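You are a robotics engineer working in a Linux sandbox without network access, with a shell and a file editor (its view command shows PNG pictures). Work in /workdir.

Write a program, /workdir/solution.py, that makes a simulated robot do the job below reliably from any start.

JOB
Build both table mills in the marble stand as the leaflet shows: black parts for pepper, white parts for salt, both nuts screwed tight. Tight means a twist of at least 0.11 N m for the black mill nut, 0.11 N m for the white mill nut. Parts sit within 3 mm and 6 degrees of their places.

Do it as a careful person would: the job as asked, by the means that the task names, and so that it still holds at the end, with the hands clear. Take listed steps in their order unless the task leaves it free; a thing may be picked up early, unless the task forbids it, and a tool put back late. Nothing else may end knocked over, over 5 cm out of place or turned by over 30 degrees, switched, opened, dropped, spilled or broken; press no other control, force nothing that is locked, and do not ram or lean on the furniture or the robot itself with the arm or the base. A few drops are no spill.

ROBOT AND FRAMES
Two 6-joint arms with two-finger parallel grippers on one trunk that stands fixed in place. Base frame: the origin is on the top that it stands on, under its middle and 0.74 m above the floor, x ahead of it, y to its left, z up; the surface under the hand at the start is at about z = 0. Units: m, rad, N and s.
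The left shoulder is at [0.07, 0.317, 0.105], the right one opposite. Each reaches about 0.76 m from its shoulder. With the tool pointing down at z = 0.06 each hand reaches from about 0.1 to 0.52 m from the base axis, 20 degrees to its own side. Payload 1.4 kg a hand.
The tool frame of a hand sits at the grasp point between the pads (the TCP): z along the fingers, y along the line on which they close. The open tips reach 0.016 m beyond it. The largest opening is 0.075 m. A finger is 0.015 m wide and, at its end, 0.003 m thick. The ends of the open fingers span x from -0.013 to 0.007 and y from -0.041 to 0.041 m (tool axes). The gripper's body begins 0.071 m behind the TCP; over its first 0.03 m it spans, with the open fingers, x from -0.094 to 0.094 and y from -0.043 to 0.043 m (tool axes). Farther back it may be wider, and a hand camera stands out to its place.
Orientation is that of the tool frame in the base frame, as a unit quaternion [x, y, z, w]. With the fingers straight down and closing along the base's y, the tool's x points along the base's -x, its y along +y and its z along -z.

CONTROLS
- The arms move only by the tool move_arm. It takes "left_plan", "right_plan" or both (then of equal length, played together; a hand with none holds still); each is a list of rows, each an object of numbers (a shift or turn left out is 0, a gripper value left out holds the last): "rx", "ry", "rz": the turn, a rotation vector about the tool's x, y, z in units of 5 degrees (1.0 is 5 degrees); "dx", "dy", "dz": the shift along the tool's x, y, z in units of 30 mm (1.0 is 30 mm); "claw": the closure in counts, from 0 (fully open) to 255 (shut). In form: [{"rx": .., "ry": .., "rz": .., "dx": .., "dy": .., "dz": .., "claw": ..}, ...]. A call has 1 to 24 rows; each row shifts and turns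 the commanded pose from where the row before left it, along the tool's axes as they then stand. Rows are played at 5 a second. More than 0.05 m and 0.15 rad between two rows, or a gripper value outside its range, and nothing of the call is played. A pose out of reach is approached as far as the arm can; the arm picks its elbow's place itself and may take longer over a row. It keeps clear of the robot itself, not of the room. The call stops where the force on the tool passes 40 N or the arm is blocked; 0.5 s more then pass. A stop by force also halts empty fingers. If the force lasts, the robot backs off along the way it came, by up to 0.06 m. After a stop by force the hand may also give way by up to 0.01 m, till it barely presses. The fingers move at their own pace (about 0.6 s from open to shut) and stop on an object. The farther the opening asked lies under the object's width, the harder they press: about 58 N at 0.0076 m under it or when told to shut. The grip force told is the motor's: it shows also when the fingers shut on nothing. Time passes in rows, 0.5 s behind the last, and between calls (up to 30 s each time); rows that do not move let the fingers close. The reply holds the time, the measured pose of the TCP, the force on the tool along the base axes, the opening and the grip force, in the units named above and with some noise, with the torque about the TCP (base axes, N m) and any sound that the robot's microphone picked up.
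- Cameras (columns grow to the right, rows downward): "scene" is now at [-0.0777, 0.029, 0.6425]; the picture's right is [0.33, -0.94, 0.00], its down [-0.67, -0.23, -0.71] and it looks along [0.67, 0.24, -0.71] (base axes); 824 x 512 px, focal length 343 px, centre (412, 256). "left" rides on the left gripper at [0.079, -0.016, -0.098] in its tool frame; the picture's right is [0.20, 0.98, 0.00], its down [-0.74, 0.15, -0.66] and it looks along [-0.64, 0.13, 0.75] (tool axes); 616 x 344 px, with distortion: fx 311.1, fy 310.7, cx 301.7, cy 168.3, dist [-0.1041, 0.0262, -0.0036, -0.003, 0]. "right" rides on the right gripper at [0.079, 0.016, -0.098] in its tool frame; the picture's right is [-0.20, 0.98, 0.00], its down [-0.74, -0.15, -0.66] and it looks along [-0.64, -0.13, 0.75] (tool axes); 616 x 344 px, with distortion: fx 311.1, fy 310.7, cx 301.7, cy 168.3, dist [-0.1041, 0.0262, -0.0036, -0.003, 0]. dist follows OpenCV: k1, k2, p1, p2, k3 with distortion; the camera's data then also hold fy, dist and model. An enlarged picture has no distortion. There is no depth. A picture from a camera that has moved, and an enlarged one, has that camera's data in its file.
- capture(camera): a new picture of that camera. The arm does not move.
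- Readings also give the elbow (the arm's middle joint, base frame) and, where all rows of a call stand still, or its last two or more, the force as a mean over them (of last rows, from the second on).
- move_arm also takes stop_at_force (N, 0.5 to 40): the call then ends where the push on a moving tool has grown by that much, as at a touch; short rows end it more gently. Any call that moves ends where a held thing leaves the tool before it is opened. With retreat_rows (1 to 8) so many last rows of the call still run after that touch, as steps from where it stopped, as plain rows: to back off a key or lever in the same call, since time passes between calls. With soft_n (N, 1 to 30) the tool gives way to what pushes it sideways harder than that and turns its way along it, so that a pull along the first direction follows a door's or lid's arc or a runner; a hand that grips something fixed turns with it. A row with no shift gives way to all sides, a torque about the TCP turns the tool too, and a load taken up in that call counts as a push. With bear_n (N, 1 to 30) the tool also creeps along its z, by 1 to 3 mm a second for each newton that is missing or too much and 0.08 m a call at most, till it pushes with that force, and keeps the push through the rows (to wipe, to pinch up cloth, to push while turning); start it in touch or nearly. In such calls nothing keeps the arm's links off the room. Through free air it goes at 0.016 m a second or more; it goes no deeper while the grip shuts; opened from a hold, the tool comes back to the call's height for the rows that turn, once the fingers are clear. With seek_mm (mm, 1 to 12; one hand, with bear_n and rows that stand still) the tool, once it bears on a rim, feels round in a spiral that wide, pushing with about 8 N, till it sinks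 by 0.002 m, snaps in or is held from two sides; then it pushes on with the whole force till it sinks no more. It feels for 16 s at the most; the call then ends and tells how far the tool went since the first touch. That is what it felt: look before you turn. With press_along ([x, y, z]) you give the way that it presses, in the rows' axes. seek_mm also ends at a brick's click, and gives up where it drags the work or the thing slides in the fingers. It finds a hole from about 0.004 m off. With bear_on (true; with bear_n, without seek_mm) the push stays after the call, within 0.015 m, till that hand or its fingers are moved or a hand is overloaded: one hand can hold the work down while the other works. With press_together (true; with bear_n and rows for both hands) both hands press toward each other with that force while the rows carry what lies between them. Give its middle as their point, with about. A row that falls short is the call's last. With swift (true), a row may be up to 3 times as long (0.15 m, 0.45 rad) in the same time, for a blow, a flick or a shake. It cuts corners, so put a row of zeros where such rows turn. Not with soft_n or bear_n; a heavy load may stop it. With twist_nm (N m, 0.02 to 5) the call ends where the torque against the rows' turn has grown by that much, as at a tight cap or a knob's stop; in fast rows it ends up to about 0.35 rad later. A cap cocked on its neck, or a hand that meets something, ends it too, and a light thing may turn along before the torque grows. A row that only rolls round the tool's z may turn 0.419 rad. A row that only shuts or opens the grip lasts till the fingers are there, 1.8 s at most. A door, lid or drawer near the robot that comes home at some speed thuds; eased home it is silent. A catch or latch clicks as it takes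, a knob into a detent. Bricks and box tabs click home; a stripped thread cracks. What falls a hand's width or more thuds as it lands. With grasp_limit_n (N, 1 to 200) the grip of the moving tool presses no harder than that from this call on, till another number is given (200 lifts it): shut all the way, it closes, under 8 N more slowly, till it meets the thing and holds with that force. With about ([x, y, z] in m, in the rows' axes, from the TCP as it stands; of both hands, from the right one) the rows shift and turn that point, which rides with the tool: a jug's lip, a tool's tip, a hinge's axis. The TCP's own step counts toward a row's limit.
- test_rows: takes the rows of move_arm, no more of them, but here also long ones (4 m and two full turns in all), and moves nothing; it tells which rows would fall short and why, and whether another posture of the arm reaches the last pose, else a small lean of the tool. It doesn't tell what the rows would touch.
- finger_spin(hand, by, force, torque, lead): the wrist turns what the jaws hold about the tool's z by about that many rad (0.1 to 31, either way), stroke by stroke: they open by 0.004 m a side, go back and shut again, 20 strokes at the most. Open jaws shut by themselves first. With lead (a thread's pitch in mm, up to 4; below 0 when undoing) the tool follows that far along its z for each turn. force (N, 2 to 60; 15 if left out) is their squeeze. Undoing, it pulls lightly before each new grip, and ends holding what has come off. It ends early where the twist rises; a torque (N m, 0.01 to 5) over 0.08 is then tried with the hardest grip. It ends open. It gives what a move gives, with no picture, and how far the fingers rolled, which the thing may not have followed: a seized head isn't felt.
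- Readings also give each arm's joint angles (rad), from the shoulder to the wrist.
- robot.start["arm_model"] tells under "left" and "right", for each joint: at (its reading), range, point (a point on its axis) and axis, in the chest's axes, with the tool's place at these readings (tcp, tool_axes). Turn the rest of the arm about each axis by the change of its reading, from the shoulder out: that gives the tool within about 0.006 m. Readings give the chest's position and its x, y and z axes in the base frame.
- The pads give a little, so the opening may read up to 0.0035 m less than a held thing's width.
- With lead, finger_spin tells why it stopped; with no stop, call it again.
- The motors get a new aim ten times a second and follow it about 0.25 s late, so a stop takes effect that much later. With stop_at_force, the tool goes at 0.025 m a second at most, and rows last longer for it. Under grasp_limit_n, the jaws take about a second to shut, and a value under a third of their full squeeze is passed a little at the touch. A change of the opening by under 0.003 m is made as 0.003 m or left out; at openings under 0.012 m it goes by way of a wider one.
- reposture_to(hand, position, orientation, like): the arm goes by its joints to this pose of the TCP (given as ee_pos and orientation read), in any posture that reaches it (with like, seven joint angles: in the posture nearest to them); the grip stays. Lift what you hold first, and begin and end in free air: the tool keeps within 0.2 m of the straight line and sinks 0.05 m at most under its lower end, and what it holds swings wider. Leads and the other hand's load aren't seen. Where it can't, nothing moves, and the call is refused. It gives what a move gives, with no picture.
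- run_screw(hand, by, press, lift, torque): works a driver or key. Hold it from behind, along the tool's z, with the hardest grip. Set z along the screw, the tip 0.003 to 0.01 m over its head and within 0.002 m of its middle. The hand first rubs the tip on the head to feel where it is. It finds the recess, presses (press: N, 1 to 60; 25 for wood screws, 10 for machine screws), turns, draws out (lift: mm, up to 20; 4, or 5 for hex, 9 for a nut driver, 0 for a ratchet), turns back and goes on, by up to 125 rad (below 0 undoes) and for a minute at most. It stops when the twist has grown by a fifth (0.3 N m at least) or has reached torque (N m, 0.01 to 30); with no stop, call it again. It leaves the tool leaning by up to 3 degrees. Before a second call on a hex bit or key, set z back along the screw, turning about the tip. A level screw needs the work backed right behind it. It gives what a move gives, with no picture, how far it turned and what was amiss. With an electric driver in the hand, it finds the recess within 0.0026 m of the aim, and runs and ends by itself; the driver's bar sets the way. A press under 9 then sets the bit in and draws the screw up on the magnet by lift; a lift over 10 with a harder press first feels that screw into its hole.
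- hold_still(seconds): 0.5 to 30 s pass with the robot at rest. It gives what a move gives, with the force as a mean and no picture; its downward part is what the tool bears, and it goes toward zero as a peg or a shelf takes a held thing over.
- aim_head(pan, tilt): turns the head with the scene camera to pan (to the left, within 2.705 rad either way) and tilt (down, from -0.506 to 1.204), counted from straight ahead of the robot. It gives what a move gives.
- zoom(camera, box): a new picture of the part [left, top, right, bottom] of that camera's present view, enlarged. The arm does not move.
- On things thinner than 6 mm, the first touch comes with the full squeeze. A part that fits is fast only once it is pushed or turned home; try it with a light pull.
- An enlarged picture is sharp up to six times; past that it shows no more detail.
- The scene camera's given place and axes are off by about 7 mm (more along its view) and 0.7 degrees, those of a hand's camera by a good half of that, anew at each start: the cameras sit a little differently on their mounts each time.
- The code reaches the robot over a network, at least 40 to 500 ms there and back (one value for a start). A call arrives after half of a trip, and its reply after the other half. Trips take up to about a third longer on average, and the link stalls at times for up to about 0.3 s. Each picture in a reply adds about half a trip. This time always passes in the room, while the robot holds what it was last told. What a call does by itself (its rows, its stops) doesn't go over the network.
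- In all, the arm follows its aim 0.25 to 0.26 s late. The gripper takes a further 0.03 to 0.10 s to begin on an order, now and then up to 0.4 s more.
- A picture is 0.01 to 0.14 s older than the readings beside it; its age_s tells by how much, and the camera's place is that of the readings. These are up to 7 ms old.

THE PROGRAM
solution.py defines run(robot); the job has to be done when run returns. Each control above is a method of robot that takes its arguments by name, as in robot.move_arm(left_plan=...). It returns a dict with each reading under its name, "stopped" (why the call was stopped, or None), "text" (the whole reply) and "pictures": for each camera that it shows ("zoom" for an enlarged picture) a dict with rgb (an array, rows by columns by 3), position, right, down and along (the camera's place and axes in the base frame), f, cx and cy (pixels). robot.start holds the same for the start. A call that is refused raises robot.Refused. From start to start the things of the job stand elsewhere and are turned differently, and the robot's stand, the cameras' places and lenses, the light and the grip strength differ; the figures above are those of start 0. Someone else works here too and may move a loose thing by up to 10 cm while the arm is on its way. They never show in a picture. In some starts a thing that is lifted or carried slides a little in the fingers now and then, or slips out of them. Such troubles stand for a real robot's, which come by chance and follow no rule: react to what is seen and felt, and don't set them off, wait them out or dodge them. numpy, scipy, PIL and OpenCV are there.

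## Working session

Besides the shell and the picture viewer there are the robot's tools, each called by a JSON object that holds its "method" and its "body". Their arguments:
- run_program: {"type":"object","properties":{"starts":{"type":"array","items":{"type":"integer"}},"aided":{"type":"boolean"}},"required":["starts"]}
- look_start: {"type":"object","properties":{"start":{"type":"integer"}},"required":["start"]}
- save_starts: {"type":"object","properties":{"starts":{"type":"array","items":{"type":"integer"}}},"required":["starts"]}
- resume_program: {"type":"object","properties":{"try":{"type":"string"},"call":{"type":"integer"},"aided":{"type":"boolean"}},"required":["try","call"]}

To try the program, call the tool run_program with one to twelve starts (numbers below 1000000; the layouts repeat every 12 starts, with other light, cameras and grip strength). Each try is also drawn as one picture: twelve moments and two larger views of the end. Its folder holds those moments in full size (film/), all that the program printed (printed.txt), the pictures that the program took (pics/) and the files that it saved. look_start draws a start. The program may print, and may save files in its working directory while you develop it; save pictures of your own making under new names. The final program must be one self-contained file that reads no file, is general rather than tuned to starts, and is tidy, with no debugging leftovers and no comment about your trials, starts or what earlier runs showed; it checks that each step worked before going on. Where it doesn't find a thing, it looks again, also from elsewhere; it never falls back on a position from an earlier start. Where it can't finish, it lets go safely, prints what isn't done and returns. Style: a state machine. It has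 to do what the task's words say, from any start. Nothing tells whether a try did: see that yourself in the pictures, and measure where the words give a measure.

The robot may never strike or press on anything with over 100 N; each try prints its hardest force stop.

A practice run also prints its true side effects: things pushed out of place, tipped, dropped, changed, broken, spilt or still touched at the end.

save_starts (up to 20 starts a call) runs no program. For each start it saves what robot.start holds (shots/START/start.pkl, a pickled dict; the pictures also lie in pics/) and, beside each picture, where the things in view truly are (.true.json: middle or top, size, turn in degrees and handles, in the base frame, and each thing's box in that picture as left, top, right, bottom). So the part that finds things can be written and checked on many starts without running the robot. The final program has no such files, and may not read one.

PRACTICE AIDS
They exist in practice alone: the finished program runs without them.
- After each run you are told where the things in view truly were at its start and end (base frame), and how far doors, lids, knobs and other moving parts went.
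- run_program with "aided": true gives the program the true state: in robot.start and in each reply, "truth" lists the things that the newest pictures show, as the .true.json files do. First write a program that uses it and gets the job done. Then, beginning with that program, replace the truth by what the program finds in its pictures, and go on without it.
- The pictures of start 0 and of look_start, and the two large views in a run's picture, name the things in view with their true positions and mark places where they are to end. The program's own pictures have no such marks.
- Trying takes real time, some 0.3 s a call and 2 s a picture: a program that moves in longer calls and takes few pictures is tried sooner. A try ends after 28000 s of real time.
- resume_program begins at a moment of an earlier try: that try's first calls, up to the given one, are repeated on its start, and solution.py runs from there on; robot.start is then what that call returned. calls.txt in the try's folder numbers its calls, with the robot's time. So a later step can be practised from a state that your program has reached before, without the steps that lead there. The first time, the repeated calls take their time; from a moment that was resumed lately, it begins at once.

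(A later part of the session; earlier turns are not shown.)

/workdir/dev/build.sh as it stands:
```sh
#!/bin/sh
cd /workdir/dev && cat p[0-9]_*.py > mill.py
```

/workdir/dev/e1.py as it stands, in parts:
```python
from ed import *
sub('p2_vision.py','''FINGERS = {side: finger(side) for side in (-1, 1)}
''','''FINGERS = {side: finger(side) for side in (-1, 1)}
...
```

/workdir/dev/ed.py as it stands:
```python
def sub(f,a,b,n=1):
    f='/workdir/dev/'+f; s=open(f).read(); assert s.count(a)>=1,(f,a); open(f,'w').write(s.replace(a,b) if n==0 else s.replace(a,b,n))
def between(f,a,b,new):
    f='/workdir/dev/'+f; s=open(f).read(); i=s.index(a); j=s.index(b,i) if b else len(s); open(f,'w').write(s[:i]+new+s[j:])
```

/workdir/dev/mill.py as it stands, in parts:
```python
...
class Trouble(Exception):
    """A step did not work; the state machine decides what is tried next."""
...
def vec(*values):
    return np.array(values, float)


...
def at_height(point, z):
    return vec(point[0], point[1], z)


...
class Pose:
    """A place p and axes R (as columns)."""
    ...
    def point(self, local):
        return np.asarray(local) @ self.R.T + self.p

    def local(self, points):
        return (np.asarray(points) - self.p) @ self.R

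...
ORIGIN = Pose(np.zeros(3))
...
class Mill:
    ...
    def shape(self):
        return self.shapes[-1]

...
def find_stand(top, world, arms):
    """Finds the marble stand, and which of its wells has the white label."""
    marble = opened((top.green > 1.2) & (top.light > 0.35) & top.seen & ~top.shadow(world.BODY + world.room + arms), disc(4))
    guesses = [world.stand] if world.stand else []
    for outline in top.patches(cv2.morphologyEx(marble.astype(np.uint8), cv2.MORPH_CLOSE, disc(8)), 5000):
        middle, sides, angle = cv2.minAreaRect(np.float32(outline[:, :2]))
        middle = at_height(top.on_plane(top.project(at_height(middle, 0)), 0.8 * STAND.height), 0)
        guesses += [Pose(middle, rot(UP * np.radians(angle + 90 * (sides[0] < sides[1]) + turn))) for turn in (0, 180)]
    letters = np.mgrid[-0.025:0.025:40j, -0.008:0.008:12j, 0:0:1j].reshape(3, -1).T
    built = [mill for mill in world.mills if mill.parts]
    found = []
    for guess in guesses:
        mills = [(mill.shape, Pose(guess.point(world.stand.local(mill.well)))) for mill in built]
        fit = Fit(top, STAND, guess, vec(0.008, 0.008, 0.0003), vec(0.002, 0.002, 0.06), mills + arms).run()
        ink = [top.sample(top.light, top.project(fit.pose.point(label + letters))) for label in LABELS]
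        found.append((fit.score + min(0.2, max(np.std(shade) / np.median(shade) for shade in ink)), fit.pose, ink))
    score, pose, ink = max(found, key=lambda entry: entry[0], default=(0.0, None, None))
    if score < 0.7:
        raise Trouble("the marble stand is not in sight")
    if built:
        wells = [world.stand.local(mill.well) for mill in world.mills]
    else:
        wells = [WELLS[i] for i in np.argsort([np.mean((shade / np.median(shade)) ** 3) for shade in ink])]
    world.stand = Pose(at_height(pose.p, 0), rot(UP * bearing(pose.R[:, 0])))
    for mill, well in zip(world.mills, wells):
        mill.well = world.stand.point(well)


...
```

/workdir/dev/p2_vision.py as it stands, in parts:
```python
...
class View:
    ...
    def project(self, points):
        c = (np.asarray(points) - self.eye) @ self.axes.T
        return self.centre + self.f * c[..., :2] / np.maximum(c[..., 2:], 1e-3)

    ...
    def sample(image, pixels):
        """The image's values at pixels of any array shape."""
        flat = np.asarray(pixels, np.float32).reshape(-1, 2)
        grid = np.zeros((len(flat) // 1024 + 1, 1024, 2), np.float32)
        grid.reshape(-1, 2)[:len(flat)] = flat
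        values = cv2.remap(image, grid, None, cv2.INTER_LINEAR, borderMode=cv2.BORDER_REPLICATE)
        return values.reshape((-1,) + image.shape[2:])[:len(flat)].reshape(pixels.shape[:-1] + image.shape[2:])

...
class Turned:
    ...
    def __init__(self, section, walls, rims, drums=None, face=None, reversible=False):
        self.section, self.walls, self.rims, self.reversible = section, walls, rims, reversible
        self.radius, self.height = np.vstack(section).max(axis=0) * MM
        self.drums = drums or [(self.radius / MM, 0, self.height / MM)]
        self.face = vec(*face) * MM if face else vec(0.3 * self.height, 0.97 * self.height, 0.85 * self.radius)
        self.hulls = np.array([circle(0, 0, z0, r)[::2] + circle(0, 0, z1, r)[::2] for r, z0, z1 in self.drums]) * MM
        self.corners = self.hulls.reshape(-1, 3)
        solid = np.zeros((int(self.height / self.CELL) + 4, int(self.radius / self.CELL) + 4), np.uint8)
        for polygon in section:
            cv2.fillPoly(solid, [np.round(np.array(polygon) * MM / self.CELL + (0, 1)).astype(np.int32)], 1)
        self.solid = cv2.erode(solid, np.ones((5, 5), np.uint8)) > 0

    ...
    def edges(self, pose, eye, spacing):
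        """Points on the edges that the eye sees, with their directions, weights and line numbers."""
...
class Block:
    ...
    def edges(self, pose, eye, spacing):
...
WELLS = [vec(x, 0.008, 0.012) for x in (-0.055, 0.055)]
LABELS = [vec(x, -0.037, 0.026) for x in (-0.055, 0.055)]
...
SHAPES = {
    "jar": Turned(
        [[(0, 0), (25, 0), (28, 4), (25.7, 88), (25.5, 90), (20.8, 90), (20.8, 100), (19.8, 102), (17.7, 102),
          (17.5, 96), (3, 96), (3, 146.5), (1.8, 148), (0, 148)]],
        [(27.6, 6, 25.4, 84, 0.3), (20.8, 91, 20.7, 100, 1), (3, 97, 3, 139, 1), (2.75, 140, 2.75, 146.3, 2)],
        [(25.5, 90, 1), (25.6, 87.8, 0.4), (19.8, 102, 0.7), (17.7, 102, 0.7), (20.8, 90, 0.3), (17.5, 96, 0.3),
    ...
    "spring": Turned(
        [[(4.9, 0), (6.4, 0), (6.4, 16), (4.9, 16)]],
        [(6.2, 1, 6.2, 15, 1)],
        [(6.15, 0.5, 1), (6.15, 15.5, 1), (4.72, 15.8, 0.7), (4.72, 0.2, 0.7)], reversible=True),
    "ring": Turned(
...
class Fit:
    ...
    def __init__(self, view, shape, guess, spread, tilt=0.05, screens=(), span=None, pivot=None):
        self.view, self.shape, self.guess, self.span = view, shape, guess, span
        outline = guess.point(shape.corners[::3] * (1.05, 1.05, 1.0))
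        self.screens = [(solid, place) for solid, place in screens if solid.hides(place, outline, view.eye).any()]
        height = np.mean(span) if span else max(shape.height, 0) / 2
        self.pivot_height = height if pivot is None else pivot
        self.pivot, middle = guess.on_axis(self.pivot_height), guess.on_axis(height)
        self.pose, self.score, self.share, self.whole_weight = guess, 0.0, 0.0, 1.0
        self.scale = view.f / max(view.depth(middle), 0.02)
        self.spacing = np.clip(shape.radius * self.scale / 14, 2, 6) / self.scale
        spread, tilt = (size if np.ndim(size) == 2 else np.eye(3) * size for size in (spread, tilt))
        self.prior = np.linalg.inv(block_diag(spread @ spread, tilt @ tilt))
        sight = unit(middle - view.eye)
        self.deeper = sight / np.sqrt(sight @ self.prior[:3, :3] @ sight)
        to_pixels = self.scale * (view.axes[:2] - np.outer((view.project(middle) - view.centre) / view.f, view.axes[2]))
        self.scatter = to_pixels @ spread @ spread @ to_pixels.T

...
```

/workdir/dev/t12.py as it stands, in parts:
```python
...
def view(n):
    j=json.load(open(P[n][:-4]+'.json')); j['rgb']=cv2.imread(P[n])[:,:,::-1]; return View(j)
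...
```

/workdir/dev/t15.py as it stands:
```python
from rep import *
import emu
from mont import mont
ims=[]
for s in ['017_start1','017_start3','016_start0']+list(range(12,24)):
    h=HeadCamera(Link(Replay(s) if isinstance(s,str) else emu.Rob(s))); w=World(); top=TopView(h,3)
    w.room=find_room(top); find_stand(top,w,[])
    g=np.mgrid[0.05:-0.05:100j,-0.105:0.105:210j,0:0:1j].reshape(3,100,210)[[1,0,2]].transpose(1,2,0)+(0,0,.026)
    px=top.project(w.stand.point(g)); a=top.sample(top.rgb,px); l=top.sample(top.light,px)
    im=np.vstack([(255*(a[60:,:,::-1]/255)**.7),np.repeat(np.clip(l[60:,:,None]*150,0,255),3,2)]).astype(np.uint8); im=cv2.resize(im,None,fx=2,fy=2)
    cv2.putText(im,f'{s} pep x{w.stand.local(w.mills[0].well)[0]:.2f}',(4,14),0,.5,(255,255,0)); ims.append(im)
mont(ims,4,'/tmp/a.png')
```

View /tmp/a.png

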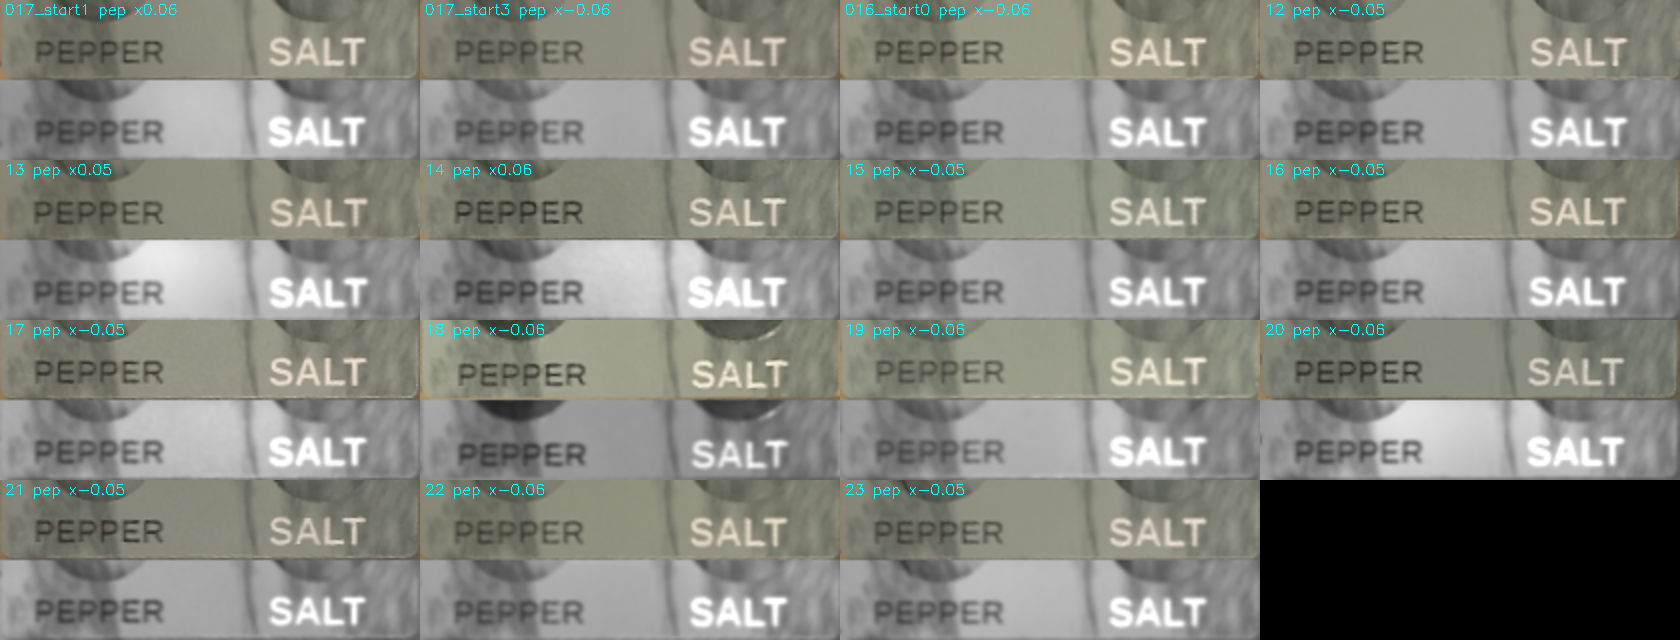

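```bash
cd /workdir/dev; cat > e2.py <<'E'
from ed import *
sub('p2_vision.py','[[(4.9, 0), (6.4, 0), (6.4, 16), (4.9, 16)]]','[[(4.8, 0), (6.3, 0), (6.3, 16), (4.8, 16)]]')
sub('p2_vision.py','''[(6.2, 1, 6.2, 15, 1)],
        [(6.15, 0.5, 1), (6.15, 15.5, 1),''','''[(6.2, 1, 6.2, 15, 1)],
        [(6.15, 0.5, 1), (6.15, 15.5, 1),''')
sub('p2_vision.py','''        self.solid = cv2.erode(solid, np.ones((5, 5), np.uint8)) > 0''','''        self.solid = cv2.erode(solid, np.ones((5, 5), np.uint8)) > 0''')
sub('p2_vision.py','''        outline = guess.point(shape.corners[::3] * (1.05, 1.05, 1.0))
''','''        outline = shape.edges(guess, view.eye, shape.radius / 3)[0]
        outline = np.vstack([outline, guess.point(shape.corners[::3] * (1.05, 1.05, 1.0))])
''')
between('p5_survey.py','        ink = [top.sample','    world.stand = Pose(at_height(pose.p','''        shades = [top.sample(top.rgb, top.project(fit.pose.point(label + letters))).sum(axis=1) for label in LABELS]
        ink = [np.percentile(shade, 95) / np.percentile(shade, 55) - 1 for shade in shades]
        found.append((fit.score + min(0.2, max(ink)), fit.pose, ink))
    score, pose, ink = max(found, key=lambda entry: entry[0], default=(0.0, None, None))
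    if score < 0.7 or not (built or np.ptp(ink) > 0.1):
        raise Trouble("the marble stand and its labels are not in sight")
    wells = [world.stand.local(mill.well) for mill in world.mills] if built else [WELLS[i] for i in np.argsort(ink)]
''')
E
python e2.py; sh build.sh; cat > t16.py <<'E'
from mill import *
# every line of every shape must show from some side
for k,s in SHAPES.items():
    out=[]
    for eye in (vec(.15,0,.15),vec(.2,0,.02),vec(.1,0,-.15)):
        n=s.edges(ORIGIN,eye,.001)[3]; out.append(np.bincount(n,minlength=len(s.rims)+len(s.walls)))
    print(k,*out)
E
python t16.py; sed -i 's/^    score, pose, ink = max(found.*/&\n    print(np.round([f[0] for f in found],2),np.round([f[2] for f in found],2).tolist())/' mill.py; sed -i 's/^mont(ims/print([1]);mont(ims/' t15.py; python t15.py; sh build.sh
```

```text
jar [105  77 117 105  67  38  65  12   4  18  84  12] [79 77 59  0  0  0 93  7  6 10 58 12] [ 65  65   0   0   0   0 169   0   0   0   0   0]
spring [21 38 29  0 28] [21 21 29  7 28] [38 21  2 29 28]
ring [ 55 106  81   8  44] [59 59 55 17 44] [104  51  30  81  44]
cone [25 39 72 22  0 18 16] [31 41 45 22  0 18 16] [51 53 39  0 22 18 16]
crown [ 71 161 115  23   0  92] [75 81 83  0  0 92] [160   0  75   4 138  92]
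nut [35 71 69  0 26] [43 47 69  0 26] [79 43  0 20 26]
[0.94 1.18 0.54 0.58] [[0.15000000596046448, 0.28999999165534973], [0.41999998688697815, 0.6600000262260437], [0.2800000011920929, 0.3100000023841858], [0.3100000023841858, 0.05999999865889549]]
[0.82 1.18 0.58 0.45] [[0.11999999731779099, 0.029999999329447746], [0.44999998807907104, 0.6100000143051147], [0.25999999046325684, 0.18000000715255737], [0.05999999865889549, 0.07000000029802322]]
[0.84 1.18 0.62 0.46] [[0.11999999731779099, 0.029999999329447746], [0.46000000834465027, 0.7200000286102295], [0.3100000023841858, 0.49000000953674316], [0.05000000074505806, 0.07000000029802322]]
[0.85 1.17 0.45 0.61] [[0.12999999523162842, 0.029999999329447746], [0.44999998807907104, 0.7699999809265137], [0.05000000074505806, 0.05999999865889549], [0.3100000023841858, 0.5199999809265137]]
[0.45 0.42 0.93 1.17 0.43 0.59] [[0.029999999329447746, 0.41999998688697815], [0.05000000074505806, 0.20999999344348907], [0.14000000059604645, 0.20999999344348907], [0.4699999988079071, 0.7400000095367432], [0.07000000029802322, 0.09000000357627869], [0.3799999952316284, 0.5]]
[0.89 1.16 0.49 0.52] [[0.20999999344348907, 0.15000000596046448], [0.3799999952316284, 0.8199999928474426], [0.05000000074505806, 0.3400000035762787], [0.11999999731779099, 0.4300000071525574]]
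[0.81 1.17 0.56 0.58] [[0.10999999940395355, 0.03999999910593033], [0.4699999988079071, 0.7200000286102295], [0.3100000023841858, 0.3100000023841858], [0.3100000023841858, 0.07000000029802322]]
[0.95 1.15] [[0.10999999940395355, 0.25999999046325684], [0.41999998688697815, 0.7900000214576721]]
[0.93 1.16 0.57 0.53] [[0.07999999821186066, 0.20000000298023224], [0.4399999976158142, 0.8100000023841858], [0.05000000074505806, 0.23000000417232513], [0.25, 0.7400000095367432]]
[1.18 1.07] [[0.4099999964237213, 0.8100000023841858], [1.1100000143051147, 1.0199999809265137]]
[0.91 1.18] [[0.15000000596046448, 0.18000000715255737], [0.4399999976158142, 0.6600000262260437]]
[0.86 1.17] [[0.14000000059604645, 0.18000000715255737], [0.4300000071525574, 0.8500000238418579]]
[0.94 1.17 0.63 0.51] [[0.1599999964237213, 0.12999999523162842], [0.4399999976158142, 0.8100000023841858], [0.949999988079071, 0.46000000834465027], [0.05000000074505806, 0.07000000029802322]]
[0.94 1.18 0.46 0.61] [[0.17000000178813934, 0.17000000178813934], [0.46000000834465027, 0.6800000071525574], [0.05999999865889549, 0.07000000029802322], [0.4099999964237213, 0.5400000214576721]]
[0.88 1.18 0.59 0.62] [[0.14000000059604645, 0.12999999523162842], [0.5, 0.6700000166893005], [0.3100000023841858, 0.28999999165534973], [0.3100000023841858, 0.05999999865889549]]
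[1]
```

```bash
cd /workdir; ls dev; wc -l dev/p*.py
```

```text
__pycache__
build.sh
crops.py
dbg.py
e1.py
e2.py
ed.py
emu.py
exp_aided1.py
geo.py
gr.py
kin0.py
lay.py
lib0.py
mill.py
mont.py
ov.py
ovs.py
p1_base.py
p2_vision.py
p3_arm.py
p4_world.py
p5_survey.py
p6_plan.py
p7_scout.py
p8_pick.py
p9_fit.py
p9_job.py
pics.py
rec.py
rep.py
show.py
t1.py
t10.py
t11.py
t12.py
t13.py
t14.py
t15.py
t16.py
t2.py
t3.py
t4.py
t5.py
t6.py
t7.py
t8.py
t9.py
vt.py
   117 dev/p1_base.py
   443 dev/p2_vision.py
   309 dev/p3_arm.py
   138 dev/p4_world.py
   275 dev/p5_survey.py
   146 dev/p6_plan.py
    86 dev/p7_scout.py
   176 dev/p8_pick.py
   302 dev/p9_fit.py
   130 dev/p9_job.py
    16 dev/pics.py
  2138 total
```

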